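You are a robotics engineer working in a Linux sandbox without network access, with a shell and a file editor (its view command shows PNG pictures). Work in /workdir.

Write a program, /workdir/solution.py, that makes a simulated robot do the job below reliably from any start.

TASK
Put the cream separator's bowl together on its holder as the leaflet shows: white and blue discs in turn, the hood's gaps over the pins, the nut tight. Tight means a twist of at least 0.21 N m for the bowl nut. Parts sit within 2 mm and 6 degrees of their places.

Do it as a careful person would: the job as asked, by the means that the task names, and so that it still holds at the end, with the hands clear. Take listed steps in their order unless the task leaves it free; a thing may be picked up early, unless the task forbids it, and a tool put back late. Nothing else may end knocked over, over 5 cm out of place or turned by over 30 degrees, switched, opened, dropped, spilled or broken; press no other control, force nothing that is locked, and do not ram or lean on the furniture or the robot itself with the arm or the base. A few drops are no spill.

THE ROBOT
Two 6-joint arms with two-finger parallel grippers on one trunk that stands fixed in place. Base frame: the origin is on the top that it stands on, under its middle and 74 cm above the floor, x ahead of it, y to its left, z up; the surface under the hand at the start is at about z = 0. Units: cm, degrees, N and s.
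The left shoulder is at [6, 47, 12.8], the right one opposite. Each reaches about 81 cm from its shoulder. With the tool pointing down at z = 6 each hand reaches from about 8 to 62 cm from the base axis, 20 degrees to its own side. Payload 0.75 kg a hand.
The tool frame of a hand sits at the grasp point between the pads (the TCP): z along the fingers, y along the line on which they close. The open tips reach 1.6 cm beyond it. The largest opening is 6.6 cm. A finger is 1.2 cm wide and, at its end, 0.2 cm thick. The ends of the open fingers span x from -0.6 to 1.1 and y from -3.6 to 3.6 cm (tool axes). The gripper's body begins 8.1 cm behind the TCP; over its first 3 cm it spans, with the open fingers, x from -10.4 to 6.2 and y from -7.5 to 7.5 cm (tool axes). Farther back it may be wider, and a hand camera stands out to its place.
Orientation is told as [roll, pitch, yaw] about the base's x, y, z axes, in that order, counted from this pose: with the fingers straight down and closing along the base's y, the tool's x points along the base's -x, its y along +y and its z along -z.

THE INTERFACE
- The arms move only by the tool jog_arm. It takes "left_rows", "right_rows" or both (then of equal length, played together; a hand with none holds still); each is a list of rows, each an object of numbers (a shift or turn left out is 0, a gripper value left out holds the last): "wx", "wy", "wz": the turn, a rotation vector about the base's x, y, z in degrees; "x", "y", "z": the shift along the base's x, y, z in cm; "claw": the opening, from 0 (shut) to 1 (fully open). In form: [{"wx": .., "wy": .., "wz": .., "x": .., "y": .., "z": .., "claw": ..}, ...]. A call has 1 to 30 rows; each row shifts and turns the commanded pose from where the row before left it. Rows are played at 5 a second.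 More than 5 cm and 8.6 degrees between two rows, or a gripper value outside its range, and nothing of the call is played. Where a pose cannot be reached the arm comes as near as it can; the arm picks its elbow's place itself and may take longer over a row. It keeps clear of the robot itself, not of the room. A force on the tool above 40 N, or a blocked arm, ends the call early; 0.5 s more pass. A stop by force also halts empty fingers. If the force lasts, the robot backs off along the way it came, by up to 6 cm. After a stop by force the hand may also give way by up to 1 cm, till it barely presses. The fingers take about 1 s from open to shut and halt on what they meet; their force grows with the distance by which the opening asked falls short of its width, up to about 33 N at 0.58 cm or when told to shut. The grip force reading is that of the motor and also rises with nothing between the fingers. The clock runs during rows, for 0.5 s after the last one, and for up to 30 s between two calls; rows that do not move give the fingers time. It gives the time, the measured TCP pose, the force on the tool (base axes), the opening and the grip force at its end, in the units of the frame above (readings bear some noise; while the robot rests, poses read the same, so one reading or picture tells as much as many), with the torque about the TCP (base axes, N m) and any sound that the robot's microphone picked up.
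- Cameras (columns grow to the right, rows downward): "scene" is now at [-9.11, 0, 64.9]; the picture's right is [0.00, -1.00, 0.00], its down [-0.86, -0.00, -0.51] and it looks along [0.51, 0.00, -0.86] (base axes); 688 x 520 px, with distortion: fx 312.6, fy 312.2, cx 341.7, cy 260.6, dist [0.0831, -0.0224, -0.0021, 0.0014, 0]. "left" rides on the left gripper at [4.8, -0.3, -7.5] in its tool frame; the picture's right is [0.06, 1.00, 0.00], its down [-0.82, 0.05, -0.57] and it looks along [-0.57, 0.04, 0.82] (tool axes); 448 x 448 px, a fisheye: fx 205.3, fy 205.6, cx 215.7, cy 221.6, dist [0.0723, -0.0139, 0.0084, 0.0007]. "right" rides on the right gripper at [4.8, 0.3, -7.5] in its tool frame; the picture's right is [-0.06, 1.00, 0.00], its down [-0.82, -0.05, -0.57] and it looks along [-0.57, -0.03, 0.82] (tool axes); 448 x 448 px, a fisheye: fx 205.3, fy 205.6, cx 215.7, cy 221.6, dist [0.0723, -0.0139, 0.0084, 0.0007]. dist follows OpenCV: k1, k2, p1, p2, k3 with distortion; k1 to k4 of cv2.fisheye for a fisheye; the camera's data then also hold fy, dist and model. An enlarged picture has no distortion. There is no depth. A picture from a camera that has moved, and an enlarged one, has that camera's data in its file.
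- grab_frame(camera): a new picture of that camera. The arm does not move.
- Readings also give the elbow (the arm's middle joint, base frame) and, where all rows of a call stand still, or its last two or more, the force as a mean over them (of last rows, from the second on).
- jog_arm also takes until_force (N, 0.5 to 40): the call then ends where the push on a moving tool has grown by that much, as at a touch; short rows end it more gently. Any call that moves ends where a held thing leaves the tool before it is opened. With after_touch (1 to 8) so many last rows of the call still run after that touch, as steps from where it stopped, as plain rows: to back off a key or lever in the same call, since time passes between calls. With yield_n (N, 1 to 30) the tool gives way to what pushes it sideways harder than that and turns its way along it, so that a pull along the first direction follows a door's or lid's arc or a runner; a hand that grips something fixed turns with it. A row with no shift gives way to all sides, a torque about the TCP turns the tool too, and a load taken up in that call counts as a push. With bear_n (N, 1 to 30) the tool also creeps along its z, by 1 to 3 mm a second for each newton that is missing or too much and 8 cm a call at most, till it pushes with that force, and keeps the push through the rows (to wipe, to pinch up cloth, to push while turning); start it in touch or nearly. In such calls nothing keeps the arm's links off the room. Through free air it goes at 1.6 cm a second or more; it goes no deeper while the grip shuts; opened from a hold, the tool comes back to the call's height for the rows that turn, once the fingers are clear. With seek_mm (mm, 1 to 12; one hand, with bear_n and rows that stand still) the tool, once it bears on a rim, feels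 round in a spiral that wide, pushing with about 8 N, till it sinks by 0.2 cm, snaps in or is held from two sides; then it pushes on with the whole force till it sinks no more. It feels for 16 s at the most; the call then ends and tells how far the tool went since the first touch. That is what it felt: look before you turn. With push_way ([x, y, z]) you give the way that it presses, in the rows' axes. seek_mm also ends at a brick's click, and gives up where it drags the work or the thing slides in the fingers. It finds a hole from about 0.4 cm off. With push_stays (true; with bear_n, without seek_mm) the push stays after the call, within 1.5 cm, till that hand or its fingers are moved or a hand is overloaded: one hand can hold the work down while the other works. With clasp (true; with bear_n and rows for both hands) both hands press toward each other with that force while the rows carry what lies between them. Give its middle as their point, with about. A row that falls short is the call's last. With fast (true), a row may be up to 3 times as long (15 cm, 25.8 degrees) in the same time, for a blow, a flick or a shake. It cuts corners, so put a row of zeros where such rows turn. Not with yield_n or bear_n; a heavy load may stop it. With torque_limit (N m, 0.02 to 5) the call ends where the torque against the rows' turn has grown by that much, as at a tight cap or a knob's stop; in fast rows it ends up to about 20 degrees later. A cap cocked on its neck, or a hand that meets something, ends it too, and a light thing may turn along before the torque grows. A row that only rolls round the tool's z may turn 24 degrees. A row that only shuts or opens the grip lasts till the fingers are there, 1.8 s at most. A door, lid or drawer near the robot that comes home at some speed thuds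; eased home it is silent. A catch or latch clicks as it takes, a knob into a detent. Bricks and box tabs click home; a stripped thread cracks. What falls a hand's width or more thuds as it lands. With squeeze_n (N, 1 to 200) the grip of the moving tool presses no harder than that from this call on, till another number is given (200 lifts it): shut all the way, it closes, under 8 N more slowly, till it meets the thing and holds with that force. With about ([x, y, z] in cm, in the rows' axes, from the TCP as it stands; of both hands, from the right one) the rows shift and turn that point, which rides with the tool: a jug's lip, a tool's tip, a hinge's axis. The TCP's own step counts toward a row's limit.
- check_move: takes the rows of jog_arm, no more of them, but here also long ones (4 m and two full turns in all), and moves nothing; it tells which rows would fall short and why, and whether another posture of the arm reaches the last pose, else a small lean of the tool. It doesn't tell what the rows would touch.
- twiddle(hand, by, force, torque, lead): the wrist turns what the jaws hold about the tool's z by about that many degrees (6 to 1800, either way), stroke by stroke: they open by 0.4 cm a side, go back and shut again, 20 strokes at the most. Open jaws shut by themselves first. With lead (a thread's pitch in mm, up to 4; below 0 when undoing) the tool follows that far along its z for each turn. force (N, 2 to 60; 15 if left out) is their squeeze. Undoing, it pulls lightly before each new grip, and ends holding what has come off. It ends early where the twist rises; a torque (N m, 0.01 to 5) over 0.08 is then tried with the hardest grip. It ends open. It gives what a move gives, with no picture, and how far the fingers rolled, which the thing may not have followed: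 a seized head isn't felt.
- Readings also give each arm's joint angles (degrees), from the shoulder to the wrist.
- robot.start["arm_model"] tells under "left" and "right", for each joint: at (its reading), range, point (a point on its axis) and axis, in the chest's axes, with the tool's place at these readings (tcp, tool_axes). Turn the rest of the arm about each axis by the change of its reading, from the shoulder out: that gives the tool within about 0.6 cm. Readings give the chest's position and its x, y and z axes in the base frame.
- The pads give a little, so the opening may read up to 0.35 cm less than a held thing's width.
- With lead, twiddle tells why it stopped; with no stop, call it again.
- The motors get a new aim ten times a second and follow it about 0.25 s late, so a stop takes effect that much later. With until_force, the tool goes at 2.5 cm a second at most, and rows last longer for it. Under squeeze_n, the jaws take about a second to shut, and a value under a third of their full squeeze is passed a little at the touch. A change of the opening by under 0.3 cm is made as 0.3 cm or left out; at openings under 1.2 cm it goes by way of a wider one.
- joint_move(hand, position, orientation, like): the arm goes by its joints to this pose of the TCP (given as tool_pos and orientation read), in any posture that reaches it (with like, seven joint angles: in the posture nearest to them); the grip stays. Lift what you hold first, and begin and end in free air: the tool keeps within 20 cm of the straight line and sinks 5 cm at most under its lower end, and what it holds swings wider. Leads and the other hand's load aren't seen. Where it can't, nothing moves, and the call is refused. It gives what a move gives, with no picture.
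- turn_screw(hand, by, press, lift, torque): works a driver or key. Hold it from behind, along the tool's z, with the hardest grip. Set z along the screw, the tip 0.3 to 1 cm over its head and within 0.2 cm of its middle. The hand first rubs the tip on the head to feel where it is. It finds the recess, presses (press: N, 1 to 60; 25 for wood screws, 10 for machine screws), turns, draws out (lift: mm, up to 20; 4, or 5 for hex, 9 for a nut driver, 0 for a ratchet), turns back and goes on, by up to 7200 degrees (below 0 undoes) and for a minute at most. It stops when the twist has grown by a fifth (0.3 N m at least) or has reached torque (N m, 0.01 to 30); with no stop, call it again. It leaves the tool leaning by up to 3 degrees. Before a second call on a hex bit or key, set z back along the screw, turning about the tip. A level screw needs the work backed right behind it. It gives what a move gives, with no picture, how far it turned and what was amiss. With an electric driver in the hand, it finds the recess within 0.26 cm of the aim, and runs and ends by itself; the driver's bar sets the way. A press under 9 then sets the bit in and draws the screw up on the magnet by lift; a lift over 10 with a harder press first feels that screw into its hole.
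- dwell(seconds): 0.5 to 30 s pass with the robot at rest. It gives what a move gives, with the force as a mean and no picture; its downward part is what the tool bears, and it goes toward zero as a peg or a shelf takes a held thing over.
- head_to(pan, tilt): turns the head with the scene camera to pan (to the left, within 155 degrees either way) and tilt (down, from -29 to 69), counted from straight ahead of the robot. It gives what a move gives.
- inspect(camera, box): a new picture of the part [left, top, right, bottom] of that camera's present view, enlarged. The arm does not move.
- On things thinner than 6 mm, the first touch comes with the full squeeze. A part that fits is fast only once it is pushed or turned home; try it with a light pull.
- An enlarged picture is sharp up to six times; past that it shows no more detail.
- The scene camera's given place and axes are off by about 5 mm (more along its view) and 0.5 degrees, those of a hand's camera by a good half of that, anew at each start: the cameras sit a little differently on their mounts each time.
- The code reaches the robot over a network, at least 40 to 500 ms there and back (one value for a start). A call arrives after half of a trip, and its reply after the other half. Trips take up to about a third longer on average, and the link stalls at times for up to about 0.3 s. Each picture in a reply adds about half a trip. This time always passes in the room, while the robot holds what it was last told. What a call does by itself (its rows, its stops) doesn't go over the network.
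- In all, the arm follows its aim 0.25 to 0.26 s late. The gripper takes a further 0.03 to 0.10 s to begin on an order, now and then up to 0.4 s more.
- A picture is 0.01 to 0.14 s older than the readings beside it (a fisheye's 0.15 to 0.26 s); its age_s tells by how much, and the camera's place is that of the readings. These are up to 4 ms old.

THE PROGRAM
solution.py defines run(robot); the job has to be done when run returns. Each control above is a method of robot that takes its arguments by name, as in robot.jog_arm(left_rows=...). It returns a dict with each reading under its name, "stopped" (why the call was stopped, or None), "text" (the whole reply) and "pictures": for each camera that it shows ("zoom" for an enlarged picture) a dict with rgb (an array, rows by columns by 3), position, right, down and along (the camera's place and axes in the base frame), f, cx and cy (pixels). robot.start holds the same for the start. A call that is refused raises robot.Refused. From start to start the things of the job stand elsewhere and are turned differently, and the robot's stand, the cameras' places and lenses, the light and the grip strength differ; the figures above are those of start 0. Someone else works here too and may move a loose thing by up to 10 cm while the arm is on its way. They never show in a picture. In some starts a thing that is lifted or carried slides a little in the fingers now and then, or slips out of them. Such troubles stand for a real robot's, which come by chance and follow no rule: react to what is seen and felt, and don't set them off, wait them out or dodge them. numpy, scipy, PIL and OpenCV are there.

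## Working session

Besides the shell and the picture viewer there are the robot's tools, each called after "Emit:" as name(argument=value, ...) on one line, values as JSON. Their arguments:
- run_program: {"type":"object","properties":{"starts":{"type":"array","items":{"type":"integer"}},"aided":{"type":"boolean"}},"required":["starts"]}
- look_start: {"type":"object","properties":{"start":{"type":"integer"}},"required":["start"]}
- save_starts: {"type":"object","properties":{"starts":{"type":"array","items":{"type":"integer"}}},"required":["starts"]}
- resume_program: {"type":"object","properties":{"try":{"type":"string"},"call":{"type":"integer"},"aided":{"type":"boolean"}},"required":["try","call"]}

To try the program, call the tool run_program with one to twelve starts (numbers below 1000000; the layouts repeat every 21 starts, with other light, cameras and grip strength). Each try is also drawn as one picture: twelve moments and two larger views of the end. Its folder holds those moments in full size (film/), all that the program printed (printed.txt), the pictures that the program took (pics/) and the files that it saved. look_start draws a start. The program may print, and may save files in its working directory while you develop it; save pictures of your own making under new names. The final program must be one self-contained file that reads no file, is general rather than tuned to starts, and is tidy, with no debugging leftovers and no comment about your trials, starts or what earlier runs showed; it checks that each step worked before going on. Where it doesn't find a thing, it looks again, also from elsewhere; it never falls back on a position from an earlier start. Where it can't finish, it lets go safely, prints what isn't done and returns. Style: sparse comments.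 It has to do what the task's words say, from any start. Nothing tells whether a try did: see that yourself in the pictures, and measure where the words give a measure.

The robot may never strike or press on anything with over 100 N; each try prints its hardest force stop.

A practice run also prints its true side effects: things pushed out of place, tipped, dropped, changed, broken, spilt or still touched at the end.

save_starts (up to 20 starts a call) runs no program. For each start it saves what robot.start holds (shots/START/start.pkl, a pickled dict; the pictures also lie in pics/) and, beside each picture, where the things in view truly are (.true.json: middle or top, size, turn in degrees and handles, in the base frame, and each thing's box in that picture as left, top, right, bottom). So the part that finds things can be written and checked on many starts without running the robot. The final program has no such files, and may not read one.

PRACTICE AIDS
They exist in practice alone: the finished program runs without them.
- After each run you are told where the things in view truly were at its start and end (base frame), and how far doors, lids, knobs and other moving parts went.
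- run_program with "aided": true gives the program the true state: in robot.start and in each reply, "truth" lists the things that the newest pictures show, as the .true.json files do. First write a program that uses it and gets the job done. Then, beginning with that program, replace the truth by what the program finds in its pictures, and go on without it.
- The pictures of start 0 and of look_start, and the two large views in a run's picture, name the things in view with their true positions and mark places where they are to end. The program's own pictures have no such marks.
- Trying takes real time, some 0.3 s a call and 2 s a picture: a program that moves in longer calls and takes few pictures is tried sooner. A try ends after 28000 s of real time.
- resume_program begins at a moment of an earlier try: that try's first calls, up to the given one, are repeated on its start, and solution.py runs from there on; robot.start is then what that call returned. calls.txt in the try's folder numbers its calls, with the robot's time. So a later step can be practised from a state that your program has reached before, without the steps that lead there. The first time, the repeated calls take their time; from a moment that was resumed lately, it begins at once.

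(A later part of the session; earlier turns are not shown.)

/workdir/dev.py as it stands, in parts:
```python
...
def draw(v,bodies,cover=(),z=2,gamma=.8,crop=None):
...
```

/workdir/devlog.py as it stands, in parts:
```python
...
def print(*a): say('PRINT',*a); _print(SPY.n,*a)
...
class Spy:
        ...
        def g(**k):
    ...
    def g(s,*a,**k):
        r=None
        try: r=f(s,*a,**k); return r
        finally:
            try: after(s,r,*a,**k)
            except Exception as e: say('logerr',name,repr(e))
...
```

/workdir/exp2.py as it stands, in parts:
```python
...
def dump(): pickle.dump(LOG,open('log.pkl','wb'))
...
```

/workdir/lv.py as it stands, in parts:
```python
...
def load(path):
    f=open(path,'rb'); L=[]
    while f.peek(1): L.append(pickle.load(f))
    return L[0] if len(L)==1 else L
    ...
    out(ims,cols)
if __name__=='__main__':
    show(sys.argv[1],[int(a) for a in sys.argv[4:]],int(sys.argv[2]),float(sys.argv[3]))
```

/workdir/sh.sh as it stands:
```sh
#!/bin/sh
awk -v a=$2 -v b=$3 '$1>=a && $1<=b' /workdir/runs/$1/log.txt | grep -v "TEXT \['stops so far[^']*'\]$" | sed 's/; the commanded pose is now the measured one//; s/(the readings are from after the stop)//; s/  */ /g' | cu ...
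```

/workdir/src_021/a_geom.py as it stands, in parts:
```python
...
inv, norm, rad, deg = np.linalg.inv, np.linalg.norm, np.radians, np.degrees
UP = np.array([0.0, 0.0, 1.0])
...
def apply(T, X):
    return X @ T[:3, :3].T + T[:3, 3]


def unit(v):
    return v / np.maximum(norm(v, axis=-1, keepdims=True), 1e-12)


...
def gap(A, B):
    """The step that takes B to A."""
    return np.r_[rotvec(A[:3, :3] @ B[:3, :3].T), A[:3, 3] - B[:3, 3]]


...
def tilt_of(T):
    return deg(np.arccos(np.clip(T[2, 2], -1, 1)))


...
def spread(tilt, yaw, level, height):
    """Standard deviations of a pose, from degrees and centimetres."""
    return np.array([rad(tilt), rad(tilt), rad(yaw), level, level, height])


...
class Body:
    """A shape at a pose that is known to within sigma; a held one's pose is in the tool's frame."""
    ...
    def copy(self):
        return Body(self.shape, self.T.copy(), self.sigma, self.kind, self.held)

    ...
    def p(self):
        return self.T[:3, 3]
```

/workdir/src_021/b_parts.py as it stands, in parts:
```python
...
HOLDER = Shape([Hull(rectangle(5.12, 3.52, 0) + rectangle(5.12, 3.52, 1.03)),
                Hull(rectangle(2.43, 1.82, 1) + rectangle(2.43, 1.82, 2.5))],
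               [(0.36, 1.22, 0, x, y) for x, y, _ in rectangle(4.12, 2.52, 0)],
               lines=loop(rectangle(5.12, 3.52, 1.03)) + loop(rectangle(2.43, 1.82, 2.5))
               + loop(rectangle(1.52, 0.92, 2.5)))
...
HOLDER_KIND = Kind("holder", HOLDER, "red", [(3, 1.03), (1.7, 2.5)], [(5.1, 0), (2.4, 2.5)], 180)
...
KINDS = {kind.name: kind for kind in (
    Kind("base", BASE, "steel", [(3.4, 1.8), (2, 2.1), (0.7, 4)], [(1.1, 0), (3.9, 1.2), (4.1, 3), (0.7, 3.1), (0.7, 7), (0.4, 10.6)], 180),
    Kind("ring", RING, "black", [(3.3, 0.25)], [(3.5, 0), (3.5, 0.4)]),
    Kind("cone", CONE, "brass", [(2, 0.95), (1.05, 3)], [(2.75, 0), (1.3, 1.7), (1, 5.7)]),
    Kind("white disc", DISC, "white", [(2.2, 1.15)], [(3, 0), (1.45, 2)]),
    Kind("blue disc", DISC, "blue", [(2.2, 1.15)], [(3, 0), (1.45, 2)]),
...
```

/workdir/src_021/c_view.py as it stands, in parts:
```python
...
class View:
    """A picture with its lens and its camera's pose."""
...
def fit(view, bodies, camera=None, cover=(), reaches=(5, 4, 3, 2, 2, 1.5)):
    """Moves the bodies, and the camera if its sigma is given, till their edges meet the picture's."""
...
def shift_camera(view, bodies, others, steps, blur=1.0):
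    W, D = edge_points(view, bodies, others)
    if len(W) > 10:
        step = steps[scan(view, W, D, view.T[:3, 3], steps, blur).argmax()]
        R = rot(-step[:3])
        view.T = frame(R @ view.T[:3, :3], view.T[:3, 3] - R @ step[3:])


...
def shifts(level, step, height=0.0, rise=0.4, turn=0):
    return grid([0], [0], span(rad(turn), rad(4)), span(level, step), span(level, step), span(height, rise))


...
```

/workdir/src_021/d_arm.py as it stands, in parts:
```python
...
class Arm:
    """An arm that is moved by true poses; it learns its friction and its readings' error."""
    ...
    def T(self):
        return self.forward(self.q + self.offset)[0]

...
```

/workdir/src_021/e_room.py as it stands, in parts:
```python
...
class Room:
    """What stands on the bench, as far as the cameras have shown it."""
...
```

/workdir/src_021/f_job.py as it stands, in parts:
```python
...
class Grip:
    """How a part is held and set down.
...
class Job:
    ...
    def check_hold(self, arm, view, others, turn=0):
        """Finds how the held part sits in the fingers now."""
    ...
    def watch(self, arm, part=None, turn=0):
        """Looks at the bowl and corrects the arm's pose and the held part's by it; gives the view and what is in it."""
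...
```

```bash
cd /workdir && cat > bw.py <<'E'
from lv import *
import time,multiprocessing as mp
S=pickle.load(open('bw.pkl','rb'))
class A:
    def __init__(a,s): a.T0=a.T=s['T']; a.mount=s['mount']; a.opening=s['opening']; a.usual_offset=None; a.s=s; a.side=s['side']
    def picture(a):
        v=View(dict(a.s['pic'],rgb=cv2.imdecode(a.s['pic']['rgb'],1))); v.T,v.hand=a.T@a.mount,inv(a.mount); return v
    def seen_at(a,T): a.T=T
    cover=Arm.cover
def setup(s):
    j=Job.__new__(Job); j.room=Room(None,[]); j.room.holder=Body(HOLDER,s['H'].copy(),kind=HOLDER_KIND)
    j.room.stack=[Body(KINDS[k].shape,T.copy(),spread(0.2, 0.5, 0.03, 0.02),KINDS[k]) for k,T in s['marks']]
    a=A(s); k=KINDS[s['held'][0]]; a.held=Body(k.shape,s['held'][1].copy(),np.r_[rad([3, 5, 3]), 0.25, 0.2, 0.25],k,True); a.held.grip=Grip(0,0,0,0,0,a.opening,0,0)
    return j,a
def one(arg):
    i,f=arg; s=S[i]; j,a=setup(s)
    try: v,B=f(j,a)
    except Trouble: return np.full(6,np.nan)
    c=apply(a.T@a.held.T,UP*s['h'])-s['H'][:3,3]; e=c-s['rel']
    w=unit((c+s['H'][:3,3]-v.T[:3,3])*(1,1,0)); m=[b for b in B if not b.held]
    return np.r_[e@w,e@np.cross(UP,w),e[2],sum(b.seen*b.support for b in m)/max(1,sum(b.seen for b in m)),m[0].support,norm((a.T-a.T0)[:3,3])]
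def bench(f,idx=None):
    idx=range(len(S)) if idx is None else idx
    with mp.Pool(2) as p: return np.array(p.map(one,[(i,f) for i in idx],20))
def report(E,idx=None,by=True):
    idx=np.arange(len(S)) if idx is None else np.array(idx)
    names=np.array([S[i]['held'][0] for i in idx]); d=np.hypot(E[:,0],E[:,1]); high=np.array([S[i]['rel'][2]-S[i]['h']>11.5 for i in idx])
    for k in ['all']+(sorted(set(names)) if by else []):
        for hi in (True,False):
            m=((names==k)|(k=='all'))&(high==hi)
            if m.any(): print(f'{k:11s} {"high" if hi else "low ":4s} n{m.sum():4d} along {np.nanmean(E[m,0]):+.3f}±{np.nanstd(E[m,0]):.3f} side {np.nanmean(E[m,1]):+.3f}±{np.nanstd(E[m,1]):.3f} z {np.nanmean(E[m,2]):+.2f}±{np.nanstd(E[m,2]):.2f} >.2 {(d[m]>.2).sum()} >.3 {(d[m]>.3).sum()} >.45 {(d[m]>.45).sum()} nan {np.isnan(d[m]).sum()} sup {np.nanmean(E[m,3]):.2f} hold {np.nanmean(E[m,4]):.2f}')
def cur(j,a): return j.watch(a)
if __name__=='__main__':
    t=time.time(); E=bench(cur); print(time.time()-t); report(E); np.save('bwE.npy',E)
    runs=np.array([s['run']+s['side'][0] for s in S]); high=np.array([s['rel'][2]-s['h']>11.5 for s in S])
    for r in sorted(set(runs)):
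        m=(runs==r)&high; print(r,m.sum(),np.nanmean(E[m],0),np.nanstd(E[m,:3],0))
E
export OMP_NUM_THREADS=1; python3 bw.py
```

```text
101.86547517776489
all         high n 859 along +0.028±0.121 side -0.007±0.076 z -0.16±0.19 >.2 99 >.3 23 >.45 8 nan 0 sup 0.72 hold 0.65
all         low  n 504 along -0.031±0.121 side +0.000±0.079 z -0.02±0.23 >.2 59 >.3 16 >.45 4 nan 0 sup 0.62 hold 0.63
blue disc   high n 275 along +0.068±0.097 side -0.010±0.074 z -0.25±0.19 >.2 29 >.3 7 >.45 1 nan 0 sup 0.73 hold 0.67
blue disc   low  n 102 along +0.028±0.095 side +0.001±0.089 z -0.13±0.16 >.2 11 >.3 2 >.45 1 nan 0 sup 0.62 hold 0.61
cone        high n  56 along +0.117±0.088 side -0.010±0.079 z -0.22±0.13 >.2 12 >.3 0 >.45 0 nan 0 sup 0.75 hold 0.67
cone        low  n  25 along -0.067±0.130 side +0.008±0.075 z -0.04±0.09 >.2 5 >.3 3 >.45 0 nan 0 sup 0.61 hold 0.59
hood        high n  47 along -0.038±0.138 side +0.007±0.101 z -0.05±0.17 >.2 8 >.3 2 >.45 1 nan 0 sup 0.65 hold 0.55
hood        low  n 112 along -0.029±0.092 side +0.014±0.094 z +0.01±0.19 >.2 13 >.3 0 >.45 0 nan 0 sup 0.66 hold 0.67
nut         high n  81 along +0.084±0.099 side -0.028±0.090 z -0.15±0.18 >.2 17 >.3 2 >.45 0 nan 0 sup 0.74 hold 0.68
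ring        high n  45 along -0.015±0.063 side +0.008±0.092 z -0.01±0.18 >.2 2 >.3 1 >.45 0 nan 0 sup 0.65 hold 0.71
ring        low  n 111 along -0.030±0.079 side -0.004±0.063 z +0.05±0.19 >.2 4 >.3 1 >.45 0 nan 0 sup 0.59 hold 0.66
top disc    high n  48 along +0.017±0.059 side +0.011±0.060 z -0.16±0.13 >.2 0 >.3 0 >.45 0 nan 0 sup 0.76 hold 0.67
top disc    low  n  22 along +0.020±0.059 side -0.014±0.043 z -0.11±0.10 >.2 0 >.3 0 >.45 0 nan 0 sup 0.73 hold 0.66
white disc  high n 307 along -0.019±0.134 side -0.005±0.066 z -0.11±0.18 >.2 31 >.3 11 >.45 6 nan 0 sup 0.72 hold 0.63
white disc  low  n 132 along -0.079±0.165 side -0.008±0.072 z +0.01±0.31 >.2 26 >.3 10 >.45 3 nan 0 sup 0.61 hold 0.58
019_start37l 20 [ 0.02  0.02 -0.26  0.71  0.67  0.11] [0.1  0.05 0.08]
019_start37r 17 [-0.01 -0.04 -0.09  0.74  0.67  0.07] [0.07 0.08 0.07]
019_start47l 14 [ 0.09  0.06 -0.1   0.72  0.63  0.1 ] [0.05 0.03 0.03]
019_start47r 19 [ 0.08 -0.01 -0.1   0.8   0.68  0.1 ] [0.09 0.06 0.07]
019_start48l 14 [ 0.11  0.02 -0.15  0.68  0.51  0.11] [0.09 0.03 0.1 ]
019_start48r 19 [-0.05 -0.03 -0.12  0.73  0.71  0.11] [0.08 0.06 0.06]
019_start52l 10 [ 0.03  0.   -0.13  0.76  0.67  0.08] [0.05 0.04 0.06]
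019_start52r 19 [ 0.06  0.02 -0.16  0.8   0.73  0.07] [0.08 0.04 0.06]
019_start57l 20 [-0.04  0.03 -0.21  0.79  0.83  0.08] [0.13 0.08 0.72]
019_start57r 12 [ 0.04  0.01 -0.12  0.68  0.75  0.04] [0.05 0.06 0.07]
020_start59l 16 [ 0.12 -0.03 -0.32  0.6   0.68  0.06] [0.09 0.06 0.09]
020_start59r 17 [-0.02  0.06 -0.1   0.77  0.63  0.08] [0.06 0.04 0.07]
020_start60l 14 [0.07 0.08 0.02 0.7  0.61 0.06] [0.07 0.04 0.07]
020_start60r 18 [ 0.06 -0.02 -0.2   0.74  0.69  0.11] [0.07 0.04 0.07]
020_start61l 10 [-0.05 -0.07 -0.13  0.86  0.77  0.09] [0.03 0.03 0.05]
020_start61r 21 [0.05 0.   0.22 0.64 0.61 0.09] [0.05 0.08 0.13]
020_start63l 17 [ 0.02 -0.04 -0.19  0.73  0.63  0.06] [0.06 0.03 0.08]
020_start63r 22 [-0.04  0.01 -0.16  0.69  0.62  0.12] [0.08 0.09 0.12]
020_start64l 6 [ 0.04  0.05 -0.29  0.66  0.41  0.08] [0.08 0.02 0.17]
020_start64r 30 [ 0.1   0.03 -0.2   0.74  0.7   0.11] [0.08 0.05 0.1 ]
020_start65l 19 [ 0.15 -0.16 -0.44  0.7   0.74  0.08] [0.12 0.04 0.21]
020_start65r 25 [ 0.01  0.03 -0.43  0.66  0.62  0.15] [0.11 0.06 0.12]
020_start66l 14 [ 0.05 -0.07 -0.28  0.74  0.65  0.1 ] [0.09 0.04 0.1 ]
020_start66r 19 [ 0.09  0.06 -0.1   0.77  0.69  0.1 ] [0.08 0.04 0.09]
020_start67l 17 [-0.03  0.06 -0.28  0.72  0.68  0.11] [0.06 0.05 0.12]
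020_start67r 17 [-0.02 -0.07 -0.17  0.73  0.68  0.1 ] [0.08 0.04 0.05]
020_start68l 12 [ 0.06  0.03 -0.05  0.8   0.62  0.16] [0.05 0.04 0.04]
020_start68r 18 [ 0.09  0.   -0.16  0.74  0.66  0.08] [0.08 0.06 0.06]
020_start69l 11 [ 0.04 -0.03 -0.09  0.78  0.68  0.06] [0.08 0.05 0.05]
020_start69r 13 [-0.06  0.03  0.09  0.62  0.64  0.11] [0.06 0.05 0.1 ]
021_start58l 8 [ 0.02  0.01 -0.24  0.76  0.6   0.12] [0.1  0.04 0.02]
021_start58r 24 [ 0.02 -0.04 -0.08  0.79  0.7   0.07] [0.05 0.04 0.07]
021_start69l 16 [ 0.12 -0.06 -0.11  0.81  0.74  0.07] [0.05 0.03 0.04]
021_start69r 13 [0.01 0.04 0.07 0.7  0.58 0.2 ] [0.07 0.1  0.07]
021_start71l 16 [ 0.07 -0.02 -0.31  0.7   0.64  0.1 ] [0.07 0.05 0.17]
021_start71r 19 [ 0.01  0.04 -0.21  0.72  0.72  0.07] [0.07 0.05 0.08]
021_start72l 13 [ 0.07 -0.03 -0.2   0.75  0.69  0.06] [0.04 0.03 0.05]
021_start72r 26 [ 0.08 -0.07 -0.26  0.67  0.68  0.21] [0.11 0.1  0.18]
021_start73l 20 [ 0.05 -0.06 -0.21  0.79  0.77  0.09] [0.1  0.05 0.07]
021_start73r 15 [ 0.01  0.06 -0.17  0.69  0.56  0.09] [0.09 0.04 0.1 ]
021_start75l 8 [ 0.09 -0.01 -0.22  0.71  0.61  0.05] [0.05 0.03 0.05]
021_start75r 21 [ 0.04  0.04 -0.01  0.83  0.74  0.13] [0.05 0.06 0.11]
021_start76l 18 [ 0.16  0.03 -0.07  0.65  0.58  0.1 ] [0.07 0.05 0.09]
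021_start76r 21 [ 0.01 -0.05 -0.1   0.75  0.75  0.2 ] [0.09 0.1  0.12]
021_start77l 14 [ 0.08 -0.06 -0.16  0.79  0.63  0.08] [0.04 0.03 0.07]
021_start77r 16 [-0.03  0.05 -0.15  0.79  0.71  0.13] [0.06 0.06 0.06]
021_start78l 19 [-0.01 -0.05 -0.27  0.69  0.58  0.12] [0.06 0.09 0.11]
021_start78r 20 [ 0.1  -0.   -0.1   0.73  0.58  0.04] [0.11 0.04 0.09]
021_start79l 37 [-0.21 -0.06 -0.13  0.55  0.39  0.07] [0.26 0.06 0.1 ]
021_start79r 15 [-0.11 -0.03 -0.32  0.66  0.58  0.06] [0.05 0.04 0.15]
```

```bash
cd /workdir && cat > bw1.py <<'E'
from bw import *
idx=[i for i,s in enumerate(S) if s['run']=='021_start79' and s['side']=='left']
def mk(sig,reach,first=(5,4,3,2,2,1.5)):
    def f(j,a):
        view, marks = a.picture(), [b.copy() for b in (j.room.holder, *j.room.stack)]
        cover=[a.cover(),a.held]
        if reach: shift_camera(view, marks, marks + cover, shifts(reach, reach / 16, 0.4 * reach, 0.2 * reach), reach)
        fit(view, marks, sig, cover, first)
        a.seen_at(view.T@view.hand); j.check_hold(a,view,marks); a.g=gap(a.T,a.T0)
        return view,marks+cover
    return f
for i in idx:
    s=S[i]; print(s['n'],s['held'][0],round(s['rel'][2],1),end=' ')
    for f in (cur,mk(spread(.2,.2,.1,.1),0.8,(3,2,2,1.5)),mk(spread(1,1,.5,.5),0.8,(3,2,2,1.5))):
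        print(one((i,f))[[0,1,3,4,5]],end=' ')
    j,a=setup(s); f(j,a); print(deg(a.g[:3]),a.g[3:])
E
export OMP_NUM_THREADS=1; python3 bw1.py
```

```text
137 cone 16.4 [-0.06 -0.02  0.83  0.63  0.07] [-0.09  0.01  0.82  0.68  0.17] [-0.07  0.04  0.83  0.75  0.16] [0.07 0.15 0.73] [0.09 0.05 0.13]
140 cone 15.4 [-0.01 -0.01  0.79  0.63  0.1 ] [0.02 0.   0.8  0.63 0.2 ] [0.05 0.05 0.83 0.72 0.22] [0.03 0.28 0.48] [ 0.15 -0.06  0.15]
142 cone 6.4 [-0.45 -0.    0.43  0.24  0.05] [0.03 0.05 0.72 0.66 0.43] [0.02 0.05 0.74 0.73 0.4 ] [-0.49 -0.44  0.32] [ 0.13 -0.38 -0.06]
169 white disc 14.5 [-0.17 -0.04  0.73  0.49  0.14] [-0.12 -0.03  0.81  0.65  0.18] [-0.33 -0.03  0.83  0.79  0.15] [-1.31 -0.47  0.72] [-0.01  0.13  0.09]
172 white disc 13.4 [-0.19 -0.08  0.73  0.53  0.16] [-0.1  -0.03  0.79  0.68  0.18] [-0.27 -0.05  0.82  0.82  0.09] [-1.13 -0.46  0.5 ] [0.05 0.05 0.05]
174 white disc 6.2 [-1.23 -0.07  0.41  0.34  0.03] [-0.79 -0.09  0.63  0.54  0.47] [-0.79 -0.11  0.63  0.54  0.47] [ 0.31 -0.42 -0.2 ] [ 0.12 -0.43 -0.15]
423 blue disc 14.2 [ 0.38 -0.07  0.5   0.41  0.03] [ 0.05 -0.05  0.75  0.66  0.33] [ 0.05 -0.07  0.76  0.65  0.35] [-0.06 -0.15 -0.6 ] [-0.11  0.3  -0.14]
428 blue disc 13.5 [ 0.17 -0.09  0.53  0.63  0.06] [-0.   -0.08  0.74  0.61  0.23] [ 0.03 -0.1   0.75  0.61  0.23] [ 0.15 -0.14  0.05] [-0.07  0.19 -0.11]
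430 blue disc 6.6 [ 0.03 -0.02  0.71  0.65  0.12] [ 0.04 -0.02  0.72  0.7   0.16] [ 0.02 -0.02  0.74  0.71  0.15] [-0.26 -0.13 -0.05] [ 0.03 -0.06 -0.13]
449 white disc 14.3 [-0.21 -0.08  0.76  0.58  0.15] [-0.1  -0.07  0.79  0.58  0.24] [-0.06 -0.09  0.81  0.77  0.27] [ 0.3  -0.25  0.69] [ 0.02 -0.26  0.1 ]
453 white disc 13.4 [-0.21 -0.05  0.62  0.35  0.16] [ 0.01 -0.05  0.78  0.57  0.28] [ 0.04 -0.14  0.85  0.8   0.35] [ 0.51 -0.65  0.86] [-0.05 -0.33  0.1 ]
458 white disc 13.5 [-0.33 -0.11  0.57  0.33  0.13] [-0.07 -0.06  0.81  0.57  0.31] [-0.04 -0.14  0.83  0.74  0.37] [ 0.53 -0.56  0.88] [-0.01 -0.35  0.11]
460 white disc 8.5 [-0.25 -0.01  0.61  0.47  0.15] [-0.03  0.05  0.58  0.49  0.35] [-0.06  0.05  0.61  0.51  0.33] [-0.63  0.32 -1.24] [ 0.14 -0.27 -0.12]
462 white disc 13.7 [-0.19 -0.04  0.44  0.3   0.07] [ 0.05 -0.    0.8   0.59  0.32] [ 0.06 -0.04  0.79  0.75  0.33] [ 0.17 -0.35  0.73] [ 0.05 -0.3   0.13]
465 white disc 13.6 [-0.37 -0.    0.45  0.28  0.03] [ 0.03 -0.03  0.8   0.59  0.43] [ 0.09 -0.05  0.8   0.61  0.48] [ 0.51 -0.12 -0.17] [ 0.05 -0.47  0.12]
467 white disc 8.4 [-0.34  0.06  0.53  0.39  0.09] [0.14 0.02 0.54 0.4  0.49] [0.17 0.02 0.54 0.38 0.52] [ 0.54  0.31 -1.08] [ 0.12 -0.48 -0.14]
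473 white disc 14.5 [-0.37  0.03  0.47  0.24  0.06] [0.02 0.   0.83 0.53 0.47] [ 0.01 -0.02  0.83  0.58  0.46] [-0.03 -0.26 -0.02] [ 0.03 -0.44  0.12]
476 white disc 13.5 [-0.29 -0.02  0.48  0.26  0.05] [ 0.14 -0.05  0.78  0.62  0.49] [ 0.13 -0.07  0.78  0.64  0.48] [-0.   -0.15 -0.26] [ 0.05 -0.46  0.1 ]
479 white disc 13.6 [-0.29  0.05  0.49  0.26  0.03] [0.1  0.02 0.82 0.65 0.41] [0.12 0.01 0.84 0.74 0.43] [ 0.22 -0.11 -0.78] [ 0.06 -0.42  0.09]
481 white disc 8.3 [-0.11  0.08  0.47  0.42  0.03] [0.57 0.09 0.53 0.54 0.43] [0.5  0.06 0.53 0.57 0.41] [ 0.06 -0.17 -0.24] [ 0.12 -0.33 -0.21]
483 white disc 13.4 [-0.7   0.05  0.46  0.17  0.06] [-0.06 -0.03  0.81  0.58  0.68] [-0.02 -0.04  0.81  0.62  0.72] [ 0.4   0.04 -0.27] [ 0.06 -0.71  0.12]
485 white disc 13.3 [-0.67  0.16  0.48  0.43  0.07] [-0.01  0.    0.78  0.68  0.69] [0.02 0.   0.8  0.74 0.71] [ 0.27  0.11 -0.46] [-0.02 -0.7   0.14]
547 blue disc 13.4 [ 0.19 -0.13  0.49  0.61  0.07] [ 0.06 -0.11  0.77  0.61  0.2 ] [ 0.13 -0.15  0.81  0.68  0.16] [ 0.61 -0.2   0.63] [-0.04  0.1  -0.12]
552 blue disc 13.2 [ 0.25 -0.12  0.54  0.65  0.03] [ 0.12 -0.08  0.81  0.61  0.19] [ 0.15 -0.15  0.82  0.66  0.17] [ 0.42 -0.35  0.56] [-0.07  0.11 -0.11]
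557 blue disc 13.6 [ 0.21 -0.11  0.62  0.71  0.1 ] [ 0.11 -0.09  0.78  0.56  0.16] [ 0.2  -0.16  0.78  0.56  0.12] [ 0.68 -0.27  0.58] [-0.06  0.04 -0.1 ]
562 blue disc 13.3 [ 0.28 -0.09  0.54  0.75  0.04] [ 0.15 -0.06  0.8   0.66  0.18] [ 0.22 -0.12  0.83  0.7   0.13] [ 0.55 -0.22  0.5 ] [-0.04  0.06 -0.11]
564 blue disc 7.4 [ 0.07 -0.05  0.69  0.61  0.1 ] [ 0.11 -0.05  0.7   0.64  0.13] [ 0.1  -0.04  0.7   0.68  0.12] [-0.19 -0.09  0.35] [ 0.08 -0.07 -0.05]
1105 white disc 14.0 [-0.18 -0.03  0.49  0.52  0.1 ] [-0.02 -0.02  0.78  0.5   0.26] [ 0.1  -0.05  0.83  0.75  0.36] [0.89 0.05 1.25] [ 0.14 -0.31  0.12]
1110 white disc 13.1 [-0.29 -0.05  0.54  0.39  0.07] [-0.01  0.03  0.8   0.64  0.34] [ 0.09 -0.01  0.83  0.75  0.43] [0.82 0.01 1.06] [ 0.17 -0.37  0.12]
1115 white disc 13.4 [-0.29 -0.07  0.51  0.32  0.04] [0.02 0.02 0.79 0.59 0.36] [ 0.14 -0.02  0.82  0.8   0.46] [0.85 0.09 1.22] [ 0.2  -0.39  0.13]
1117 white disc 8.6 [-0.34 -0.13  0.46  0.19  0.07] [ 0.13 -0.06  0.76  0.78  0.52] [ 0.11 -0.06  0.72  0.8   0.56] [0.59 0.16 0.71] [ 0.28 -0.49 -0.  ]
1119 white disc 13.7 [-0.23 -0.04  0.43  0.28  0.05] [0.06 0.01 0.83 0.66 0.36] [ 0.12 -0.02  0.86  0.83  0.41] [ 0.6  -0.11  1.14] [ 0.15 -0.34  0.18]
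1121 white disc 8.6 [-0.37 -0.07  0.49  0.21  0.06] [ 0.12 -0.01  0.71  0.72  0.55] [0.06 0.01 0.74 0.77 0.56] [0.18 0.03 0.6 ] [ 0.28 -0.49 -0.02]
1127 white disc 14.7 [-0.21 -0.13  0.5   0.24  0.05] [ 0.06 -0.07  0.84  0.74  0.35] [ 0.15 -0.08  0.83  0.63  0.42] [0.58 0.11 0.39] [ 0.18 -0.35  0.16]
1131 white disc 13.5 [-0.35 -0.1   0.51  0.36  0.03] [-0.03 -0.04  0.8   0.65  0.38] [ 0.01 -0.09  0.82  0.81  0.42] [ 0.46 -0.3   0.94] [ 0.11 -0.37  0.15]
1133 white disc 8.5 [-0.39 -0.13  0.43  0.24  0.04] [ 0.02 -0.03  0.72  0.51  0.52] [ 0.02 -0.03  0.74  0.6   0.52] [-0.24  0.17 -0.34] [ 0.27 -0.44 -0.05]
1135 white disc 13.7 [-0.64 -0.15  0.49  0.21  0.02] [-0.29 -0.1   0.83  0.7   0.43] [ 0.01 -0.02  0.84  0.73  0.43] [ 0.18 -0.16  0.28] [ 0.12 -0.36  0.21]
1139 white disc 13.6 [-0.52 -0.17  0.49  0.25  0.05] [ 0.03 -0.08  0.81  0.74  0.62] [ 0.12 -0.06  0.79  0.79  0.71] [0.73 0.13 0.95] [ 0.32 -0.61  0.17]
1141 white disc 14.0 [-0.43 -0.13  0.47  0.25  0.02] [ 0.05 -0.08  0.83  0.79  0.53] [ 0.01 -0.09  0.8   0.74  0.47] [-0.32 -0.24  0.23] [ 0.17 -0.4   0.19]
1143 white disc 13.8 [-0.58 -0.1   0.5   0.12  0.03] [-0.09 -0.05  0.79  0.61  0.56] [-0.13 -0.06  0.78  0.79  0.52] [-0.31 -0.24  0.41] [ 0.18 -0.44  0.21]
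1146 white disc 13.7 [-0.46 -0.07  0.49  0.19  0.03] [ 0.04 -0.08  0.82  0.56  0.57] [ 0.08 -0.08  0.83  0.77  0.6 ] [0.26 0.02 0.48] [ 0.16 -0.55  0.18]
1152 white disc 8.5 [-0.5  -0.13  0.46  0.27  0.05] [-0.03 -0.04  0.74  0.62  0.48] [-0.04 -0.03  0.75  0.63  0.47] [-0.22  0.21 -0.51] [ 0.23 -0.4  -0.08]
1158 white disc 14.6 [-0.03 -0.12  0.83  0.6   0.16] [ 0.05 -0.11  0.77  0.52  0.26] [ 0.12 -0.15  0.83  0.74  0.31] [ 0.59 -0.14  1.17] [ 0.1  -0.24  0.18]
1161 white disc 13.6 [-0.26 -0.08  0.53  0.31  0.02] [ 0.08 -0.04  0.83  0.77  0.4 ] [ 0.13 -0.07  0.83  0.71  0.44] [ 0.47 -0.11  0.81] [ 0.14 -0.38  0.15]
1163 white disc 8.5 [-0.43 -0.02  0.43  0.21  0.08] [-0.05  0.1   0.68  0.59  0.46] [-0.07  0.1   0.71  0.57  0.44] [-0.63  0.27 -0.98] [ 0.25 -0.35 -0.09]
1165 white disc 13.7 [-0.19  0.    0.48  0.38  0.02] [0.11 0.03 0.79 0.67 0.37] [ 0.18 -0.01  0.8   0.74  0.43] [ 0.66 -0.12  1.01] [ 0.13 -0.39  0.12]
1167 white disc 13.5 [-0.18 -0.09  0.54  0.3   0.05] [ 0.09 -0.02  0.82  0.55  0.3 ] [ 0.14 -0.05  0.86  0.77  0.34] [ 0.41 -0.26  1.14] [ 0.12 -0.29  0.12]
1169 white disc 8.6 [-0.44  0.    0.48  0.28  0.03] [0.03 0.04 0.71 0.74 0.47] [0.02 0.05 0.71 0.75 0.46] [-0.08 -0.15  0.37] [ 0.2  -0.41 -0.01]
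1175 white disc 14.5 [-0.26 -0.11  0.44  0.29  0.04] [ 0.07 -0.03  0.84  0.62  0.37] [ 0.11 -0.07  0.85  0.82  0.39] [ 0.41 -0.2   0.93] [ 0.14 -0.33  0.15]
1178 white disc 13.5 [-0.3  -0.01  0.48  0.28  0.02] [0.   0.04 0.78 0.74 0.33] [-0.04  0.05  0.8   0.67  0.31] [-0.07  0.02 -0.5 ] [ 0.14 -0.23  0.15]
```

```bash
cd /workdir && cat > bw2.py <<'E'
from bw import *
def mk(sig,reach):
    def f(j,a):
        view, marks = a.picture(), [b.copy() for b in (j.room.holder, *j.room.stack)]
        cover=[a.cover(),a.held]
        if reach: shift_camera(view, marks, marks + cover, shifts(reach, reach / 16, 0.4 * reach, 0.2 * reach), reach)
        fit(view, marks, sig, cover, (3,2,2,1.5))
        a.seen_at(view.T@view.hand); j.check_hold(a,view,marks)
        return view,marks+cover
    return f
def f0(j,a): return mk(spread(.1,.1,.05,.05),0)(j,a)
def f1(j,a): return mk(spread(.2,.2,.1,.1),.8)(j,a)
def f2(j,a): return mk(spread(.1,.1,.1,.1),.8)(j,a)
def f3(j,a): return mk(spread(.1,.1,.15,.15),0)(j,a)
if __name__=='__main__':
    out={}
    for f in (f0,f1,f2,f3):
        E=out[f.__name__]=bench(f); print(f.__name__); report(E,by=False)
    pickle.dump(out,open('bw2.pkl','wb'))
    for m in (0,.05,.1):
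        print('best of',m); report(np.where((out['f1'][:,3]>out['f0'][:,3]+m)[:,None],out['f1'],out['f0']),by=False)
E
export OMP_NUM_THREADS=1; timeout 570 python3 bw2.py
```

```text
f0
all         high n 859 along +0.030±0.122 side -0.004±0.070 z -0.16±0.19 >.2 95 >.3 19 >.45 7 nan 0 sup 0.71 hold 0.64
all         low  n 504 along -0.031±0.122 side -0.001±0.080 z -0.02±0.23 >.2 60 >.3 17 >.45 4 nan 0 sup 0.61 hold 0.62
f1
all         high n 859 along +0.026±0.102 side -0.008±0.081 z -0.12±0.17 >.2 87 >.3 15 >.45 1 nan 0 sup 0.76 hold 0.66
all         low  n 504 along -0.009±0.092 side -0.001±0.074 z -0.01±0.19 >.2 23 >.3 6 >.45 3 nan 0 sup 0.70 hold 0.68
f2
all         high n 859 along +0.022±0.102 side -0.007±0.082 z -0.12±0.17 >.2 87 >.3 17 >.45 2 nan 0 sup 0.76 hold 0.65
all         low  n 504 along -0.008±0.094 side -0.000±0.076 z -0.01±0.19 >.2 25 >.3 8 >.45 3 nan 0 sup 0.69 hold 0.67
f3
all         high n 859 along +0.029±0.123 side -0.004±0.074 z -0.17±0.19 >.2 105 >.3 27 >.45 6 nan 0 sup 0.72 hold 0.64
all         low  n 504 along -0.031±0.123 side +0.001±0.083 z -0.02±0.23 >.2 62 >.3 20 >.45 5 nan 0 sup 0.62 hold 0.63
best of 0
all         high n 859 along +0.030±0.102 side -0.008±0.079 z -0.14±0.17 >.2 84 >.3 15 >.45 1 nan 0 sup 0.77 hold 0.68
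all         low  n 504 along -0.008±0.093 side +0.000±0.075 z -0.01±0.19 >.2 25 >.3 6 >.45 3 nan 0 sup 0.70 hold 0.68
best of 0.05
all         high n 859 along +0.034±0.099 side -0.007±0.077 z -0.16±0.18 >.2 77 >.3 16 >.45 1 nan 0 sup 0.76 hold 0.67
all         low  n 504 along -0.011±0.094 side +0.002±0.073 z -0.01±0.19 >.2 28 >.3 6 >.45 3 nan 0 sup 0.69 hold 0.68
best of 0.1
all         high n 859 along +0.035±0.098 side -0.007±0.078 z -0.16±0.18 >.2 74 >.3 17 >.45 1 nan 0 sup 0.76 hold 0.68
all         low  n 504 along -0.015±0.091 side +0.002±0.074 z -0.02±0.20 >.2 28 >.3 6 >.45 2 nan 0 sup 0.68 hold 0.67
```

```bash
cd /workdir && cat > bw3.py <<'E'
from bw import *
o=pickle.load(open('bw2.pkl','rb')); E=o['f1']; d=np.hypot(E[:,0],E[:,1])
for i in np.flatnonzero(d>.26):
    s=S[i]; print(s['run'],s['side'],s['n'],s['held'][0],round(s['rel'][2],1),'tilt',s['tilt'],E[i],o['f0'][i])
E
export OMP_NUM_THREADS=1; python3 bw3.py
```

```text
019_start37 right 618 hood 16.9 tilt 2 [-0.34  0.22  0.31  0.78  0.68  0.53] [0.1  0.09 0.02 0.46 0.34 0.04]
019_start37 right 623 hood 16.0 tilt 1 [-0.24  0.28  0.28  0.78  0.65  0.49] [0.16 0.13 0.01 0.44 0.38 0.03]
019_start37 right 625 hood 9.1 tilt 1 [-0.06  0.3  -0.15  0.74  0.74  0.32] [-0.03  0.24  0.02  0.61  0.6   0.18]
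019_start37 right 626 hood 9.1 tilt 1 [-0.1   0.25 -0.09  0.73  0.73  0.28] [0.08 0.02 0.05 0.33 0.38 0.06]
019_start37 right 632 hood 9.1 tilt 1 [-0.07  0.29 -0.04  0.7   0.62  0.22] [-0.03  0.27 -0.03  0.66  0.61  0.16]
019_start48 left 258 blue disc 13.6 tilt 4 [ 0.26  0.01 -0.36  0.68  0.46  0.16] [ 0.25  0.05 -0.34  0.67  0.49  0.12]
019_start52 right 421 hood 7.5 tilt 2 [ 0.28 -0.06 -0.    0.62  0.72  0.25] [ 0.03 -0.03  0.09  0.65  0.67  0.04]
019_start57 right 467 blue disc 10.2 tilt 66 [-0.02  0.65 -0.76  0.62  0.8   0.22] [ 0.05  0.58 -0.95  0.6   0.57  0.05]
019_start57 left 588 blue disc 14.3 tilt 160 [-0.31  0.01 -0.53  0.69  0.72  0.25] [-0.19  0.06 -0.7   0.6   0.82  0.05]
019_start57 left 598 blue disc 14.5 tilt 149 [-0.29  0.01 -0.23  0.77  0.75  0.29] [-0.18  0.11 -0.48  0.72  0.84  0.02]
019_start57 left 601 blue disc 14.0 tilt 162 [-0.46  0.21 -0.42  0.82  0.75  0.31] [-0.42  0.25 -0.71  0.76  0.96  0.06]
020_start60 left 162 blue disc 5.2 tilt 2 [-0.29 -0.05  0.19  0.63  0.6   0.1 ] [-0.27  0.01  0.19  0.62  0.65  0.07]
020_start61 right 125 cone 16.2 tilt 2 [ 0.28 -0.01 -0.14  0.82  0.59  0.36] [ 0.12 -0.02  0.06  0.76  0.58  0.12]
020_start61 right 127 cone 15.2 tilt 2 [ 0.28 -0.05 -0.12  0.82  0.62  0.32] [ 0.13 -0.06  0.05  0.75  0.58  0.11]
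020_start63 right 526 hood 16.8 tilt 2 [-0.32 -0.29  0.11  0.71  0.63  0.23] [-0.12 -0.09  0.12  0.39  0.1   0.06]
020_start63 right 529 hood 15.7 tilt 1 [-0.2  -0.23  0.04  0.74  0.59  0.23] [-0.12  0.    0.03  0.44  0.16  0.03]
020_start63 right 532 hood 16.1 tilt 1 [-0.24 -0.21  0.07  0.74  0.58  0.21] [-0.12  0.05  0.08  0.4   0.21  0.06]
020_start63 right 534 hood 8.9 tilt 2 [-0.17 -0.24  0.08  0.72  0.74  0.25] [-0.18 -0.1   0.08  0.58  0.48  0.11]
020_start63 right 535 hood 8.9 tilt 2 [-0.14 -0.26  0.02  0.76  0.87  0.28] [-0.18 -0.11  0.08  0.62  0.47  0.12]
020_start63 right 538 hood 9.0 tilt 1 [-0.23 -0.22  0.03  0.73  0.98  0.29] [-0.26 -0.05  0.11  0.6   0.5   0.11]
020_start65 left 597 blue disc 14.0 tilt 5 [ 0.26 -0.05 -0.59  0.67  0.61  0.19] [ 0.33 -0.12 -0.66  0.62  0.74  0.09]
020_start65 left 599 blue disc 14.0 tilt 6 [ 0.3  -0.08 -0.57  0.72  0.58  0.18] [ 0.38 -0.16 -0.66  0.63  0.75  0.09]
020_start69 right 110 ring 13.5 tilt 2 [0.14 0.3  0.   0.69 0.74 0.47] [0.   0.12 0.2  0.6  0.51 0.2 ]
021_start69 right 98 ring 13.6 tilt 2 [0.07 0.27 0.1  0.72 0.77 0.51] [-0.1   0.03  0.35  0.31  0.34  0.16]
021_start69 right 100 ring 12.9 tilt 1 [0.16 0.28 0.08 0.71 0.82 0.53] [ 0.01 -0.03  0.34  0.24  0.3   0.11]
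021_start72 right 714 nut 13.3 tilt 7 [ 0.23 -0.13 -0.45  0.62  0.77  0.51] [-0.07  0.07 -0.79  0.32  0.45  0.04]
021_start72 right 720 nut 13.5 tilt 6 [ 0.14 -0.31 -0.3   0.65  0.83  0.63] [-0.21  0.1  -0.57  0.39  0.46  0.05]
021_start72 right 724 nut 13.7 tilt 6 [ 0.2  -0.24 -0.47  0.68  0.85  0.56] [-0.14  0.07 -0.66  0.36  0.48  0.1 ]
021_start72 right 726 nut 13.5 tilt 7 [ 0.19 -0.22 -0.44  0.63  0.74  0.55] [-0.17  0.11 -0.57  0.42  0.49  0.08]
021_start72 right 730 nut 13.7 tilt 7 [ 0.11 -0.29 -0.59  0.65  0.72  0.53] [-0.21  0.04 -0.55  0.36  0.48  0.09]
021_start72 right 733 nut 12.5 tilt 8 [ 0.14 -0.24 -0.61  0.63  0.72  0.48] [-0.19  0.03 -0.6   0.42  0.56  0.07]
021_start77 right 481 hood 16.0 tilt 1 [-0.31 -0.01  0.08  0.83  0.67  0.27] [-0.17 -0.1  -0.07  0.6   0.68  0.09]
021_start78 right 448 blue disc 14.4 tilt 1 [ 0.24  0.1  -0.17  0.76  0.57  0.05] [ 0.24  0.07 -0.18  0.75  0.53  0.03]
021_start79 left 174 white disc 6.2 tilt 8 [-0.79 -0.09 -0.44  0.63  0.54  0.47] [-1.23 -0.07 -0.27  0.41  0.34  0.03]
021_start79 left 481 white disc 8.3 tilt 14 [0.57 0.09 0.18 0.53 0.54 0.43] [-0.11  0.08  0.43  0.47  0.42  0.03]
021_start79 left 1135 white disc 13.7 tilt 3 [-0.29 -0.1   0.15  0.83  0.7   0.43] [-0.64 -0.15 -0.08  0.49  0.21  0.02]
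```

```bash
cd /workdir && cat > bw4.py <<'E'
from bw import *
def mk(sig,reach,reaches=(3,2,2,1.5)):
    def f(j,a):
        view, marks = a.picture(), [b.copy() for b in (j.room.holder, *j.room.stack)]
        cover=[a.cover(),a.held]
        if reach: shift_camera(view, marks, marks + cover, shifts(reach, reach / 16, 0.4 * reach, 0.2 * reach), reach)
        fit(view, marks, sig, cover, reaches)
        a.seen_at(view.T@view.hand); j.check_hold(a,view,marks)
        return view,marks+cover
    return f
def g1(j,a): return mk(spread(.5,.5,.15,.15),.8)(j,a)
def g2(j,a): return mk(spread(1,1,.3,.3),.8)(j,a)
def g3(j,a): return mk(spread(1,1,.3,.3),.8,(4,3,3,2,2,1.5))(j,a)
def g4(j,a): return mk(spread(.4,.4,.1,.1),.8,(4,3,3,2,2,1.5))(j,a)
if __name__=='__main__':
    out=pickle.load(open('bw2.pkl','rb'))
    for f in (g1,g2,g3,g4):
        E=out[f.__name__]=bench(f); print(f.__name__); report(E,by=False); pickle.dump(out,open('bw2.pkl','wb'))
E
export OMP_NUM_THREADS=1; timeout 578 python3 bw4.py
```

```text
g1
all         high n 859 along +0.030±0.107 side -0.008±0.088 z -0.15±0.17 >.2 108 >.3 9 >.45 1 nan 0 sup 0.77 hold 0.70
all         low  n 504 along -0.010±0.090 side -0.003±0.072 z -0.01±0.19 >.2 20 >.3 4 >.45 3 nan 0 sup 0.70 hold 0.69
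g2
all         high n 859 along +0.012±0.137 side -0.005±0.108 z -0.17±0.17 >.2 229 >.3 51 >.45 4 nan 0 sup 0.78 hold 0.72
all         low  n 504 along -0.010±0.093 side -0.003±0.072 z -0.01±0.20 >.2 19 >.3 6 >.45 3 nan 0 sup 0.71 hold 0.69
g3
all         high n 859 along +0.010±0.139 side -0.006±0.108 z -0.18±0.17 >.2 225 >.3 54 >.45 4 nan 0 sup 0.78 hold 0.73
all         low  n 504 along -0.006±0.095 side -0.002±0.073 z -0.02±0.20 >.2 24 >.3 5 >.45 3 nan 0 sup 0.71 hold 0.71
```

```bash
cd /workdir && cat > bw5.py <<'E'
from bw2 import *
ims=[]
for run,n in (('019_start37',618),('019_start37',625),('020_start63',526),('020_start63',534),('021_start69',100),('021_start72',726)):
    s=[s for s in S if s['run']==run and s['n']==n][0]
    j,a=setup(s); v,B=f1(j,a); g=gap(a.T,a.T0); print(run,n,deg(g[:3]),g[3:],s['rel'],s['H'][:3,3],a.held.support,tilt_of(a.T@a.held.T))
    c=[b for b in B if b.kind is None]; im=draw(v,[b for b in B if b.kind],c,z=2); ims.append(im[:620,150:750])
out(ims,3)
E
export OMP_NUM_THREADS=1; python3 bw5.py; ./sh.sh 019_start37 612 640; ./sh.sh 020_start63 520 545
```

```text
019_start37 618 [ 0.04 -0.   -0.02] [ 0.15 -0.41  0.3 ] [ 0.3  0.  16.9] [ 21.92 -10.36   0.  ] 0.7607142857142857 1.1709248618677737
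019_start37 625 [-0.01  0.05 -0.06] [-0.07 -0.23 -0.2 ] [0.1 0.1 9.1] [ 21.92 -10.36   0.  ] 0.8178571428571428 0.07597267813167691
020_start63 526 [-0.14  0.04  0.08] [-0.14 -0.18  0.01] [ 0.   0.2 16.8] [27.03 -4.35  0.  ] 0.7508196721311475 0.9748412307824802
020_start63 534 [-0.17  0.05  0.09] [-0.01 -0.25  0.  ] [ 0.2 -0.1  8.9] [27.03 -4.35  0.  ] 0.7901639344262295 0.6028492114038085
021_start69 100 [0.08 0.09 0.14] [-0.27  0.36 -0.28] [ 0.3 -0.3 12.9] [21.32 -9.6   0.  ] 0.8978102189781022 0.7736238555050392
021_start72 726 [ 0.13 -0.15 -0.02] [ 0.52 -0.11  0.13] [-0.3  0.  13.5] [21.91 -9.41  0.  ] 0.8240740740740741 0.5072414695610626
612 917s claw 0.0 3.56 26.8
615 919s picked 3.56 ('hood s0.78 L0.75 [ 30.69 -47.52 4.58] y-93 t13.7 true [31.2, -48.2, 8.4] err [-0.53 -0.17 -0.32] y-94 t14', array([2.28, 0.04, 7.26]))
619 932s watch#618 seen 136 sup 0.47 jump 0.1 [-0.04 0. 0.01] | held hood s0.80 L0.79 [ 22.12 -10.4 13.32] y90 t1.3 true [21.8, -10.1, 16.9] err [ 0.27 -0.24 0.02] y90 t2
623 937s watch#623 seen 146 sup 0.44 jump 0.0 [-0.02 0.02 0. ] | held hood s0.79 L0.79 [ 21.92 -10.41 12.41] y91 t0.1 true [21.7, -10.2, 16.0] err [ 0.21 -0.22 0.01] y90 t1
625 940s watch#625 seen 94 sup 0.55 jump 0.2 [-0.05 -0.16 -0.02] | held hood s0.82 L0.82 [ 21.86 -10.44 5.53] y91 t0.1 true [21.6, -10.0, 9.1] err [ 0.26 -0.43 0.03] y90 t1
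625 940s lowered to 5.50 0: 5.53 [0.8, 0.2, 2.9]
627 940s watch#626 seen 91 sup 0.71 jump 0.0 [-0.02 -0.24 -0.15] | held hood s0.78 L0.82 [ 21.86 -10.48 5.4 ] y90 t0.1 true [21.6, -10.0, 9.1] err [ 0.26 -0.48 -0.1 ] y90 t1
629 943s watch#629 seen 119 sup 0.40 jump 0.1 [-0.02 0.04 0.01] | held hood s0.83 L0.82 [ 21.89 -10.08 5.58] y90 t0.2 true [21.6, -9.9, 9.1] err [ 0.3 -0.18 0.08] y90 t1
632 946s watch#632 seen 91 sup 0.53 jump 0.1 [-0.02 -0.13 -0.03] | held hood s0.82 L0.79 [ 21.93 -10.54 5.46] y91 t0.3 true [21.7, -10.1, 9.1] err [ 0.24 -0.42 -0.04] y90 t1
634 948s watch#634 seen 91 sup 0.68 jump 0.1 [-0.07 -0.23 -0.23] | held hood s0.81 L0.80 [ 21.84 -10.52 5.3 ] y91 t0.1 true [21.6, -10.1, 9.1] err [ 0.25 -0.42 -0.2 ] y90 t1
636 950s watch#636 seen 90 sup 0.72 jump 0.2 [-0.04 -0.16 -0.03] | held hood s0.83 L0.82 [ 21.96 -10.35 5.66] y90 t0.1 true [21.7, -9.9, 9.3] err [ 0.25 -0.45 -0.04] y90 t1
638 953s watch#638 seen 120 sup 0.74 jump 0.1 [ 0.07 -0.24 -0.02] | held hood s0.83 L0.80 [ 22.05 -10.31 3.65] y90 t0.5 true [21.6, -9.8, 7.2] err [ 0.43 -0.53 0.05] y91 t1
638 953s lowered to 3.10 (0, 0, 0): 3.65 [-0.4, -1.2, 11.6]
640 956s claw 5.5 5.54 0.1
520 1151s claw 0.0 3.64 30.3
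523 1153s picked 3.64 ('hood s0.82 L0.74 [ 53. -37.63 3.84] y53 t1.3 true [51.6, -38.2, 7.6] err [ 1.32 0.58 -0.16] y52 t0', array([ 4.27, -0.02, 6.33]))
527 1165s watch#526 seen 201 sup 0.70 jump 0.2 [-0.16 -0.19 0.01] | held hood s0.80 L0.67 [26.63 -4.45 13.35] y90 t0.9 true [26.5, -4.9, 16.8] err [0.18 0.48 0.15] y91 t2
529 1168s watch#529 seen 228 sup 0.44 jump 0.1 [-0. 0.03 -0.02] | held hood s0.76 L0.69 [27.1 -4.12 12.14] y92 t0.3 true [26.7, -4.9, 15.7] err [0.41 0.77 0.04] y91 t1
532 1172s watch#532 seen 200 sup 0.41 jump 0.1 [0.01 0.05 0.01] | held hood s0.74 L0.68 [27.11 -4.28 12.59] y91 t0.4 true [26.7, -5.1, 16.1] err [0.41 0.8 0.09] y90 t1
534 1176s watch#534 seen 186 sup 0.57 jump 0.1 [-0.01 -0.11 -0.01] | held hood s0.79 L0.71 [27.05 -4.57 5.38] y91 t0.5 true [26.7, -5.2, 8.9] err [0.34 0.66 0.08] y90 t2
534 1176s lowered to 5.50 0: 5.38 [0.5, -2.0, 0.8]
536 1176s watch#535 seen 184 sup 0.62 jump 0.1 [-0.01 -0.12 -0.01] | held hood s0.79 L0.72 [27.07 -4.56 5.42] y91 t0.6 true [26.7, -5.2, 8.9] err [0.35 0.68 0.12] y90 t2
538 1180s watch#538 seen 193 sup 0.61 jump 0.1 [ 0.01 -0.11 0.01] | held hood s0.80 L0.72 [27.08 -4.4 5.51] y91 t0.3 true [26.8, -5.1, 9.0] err [0.27 0.72 0.11] y90 t1
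540 1184s watch#540 seen 172 sup 0.48 jump 0.1 [0.03 0. 0.05] | held hood s0.82 L0.70 [27.01 -4.15 3.76] y89 t1.1 true [26.8, -5.0, 7.3] err [0.27 0.82 0.06] y91 t2
540 1184s lowered to 3.10 (0, 0, 0): 3.76 [-1.4, 1.2, 8.5]
542 1188s claw 5.5 5.53 0.0
544 1190s watch#544 seen 131 sup 0.82 jump 0.2 [-0.02 -0.25 -0.05]
545 1190s seated True hood s0.75 L0.75 [27. -4.43 3.65] y91 t1.2 true [26.6, -5.0, 7.2] err [0.34 0.52 0.04] y91 t0 sup 0.9046242774566474
```

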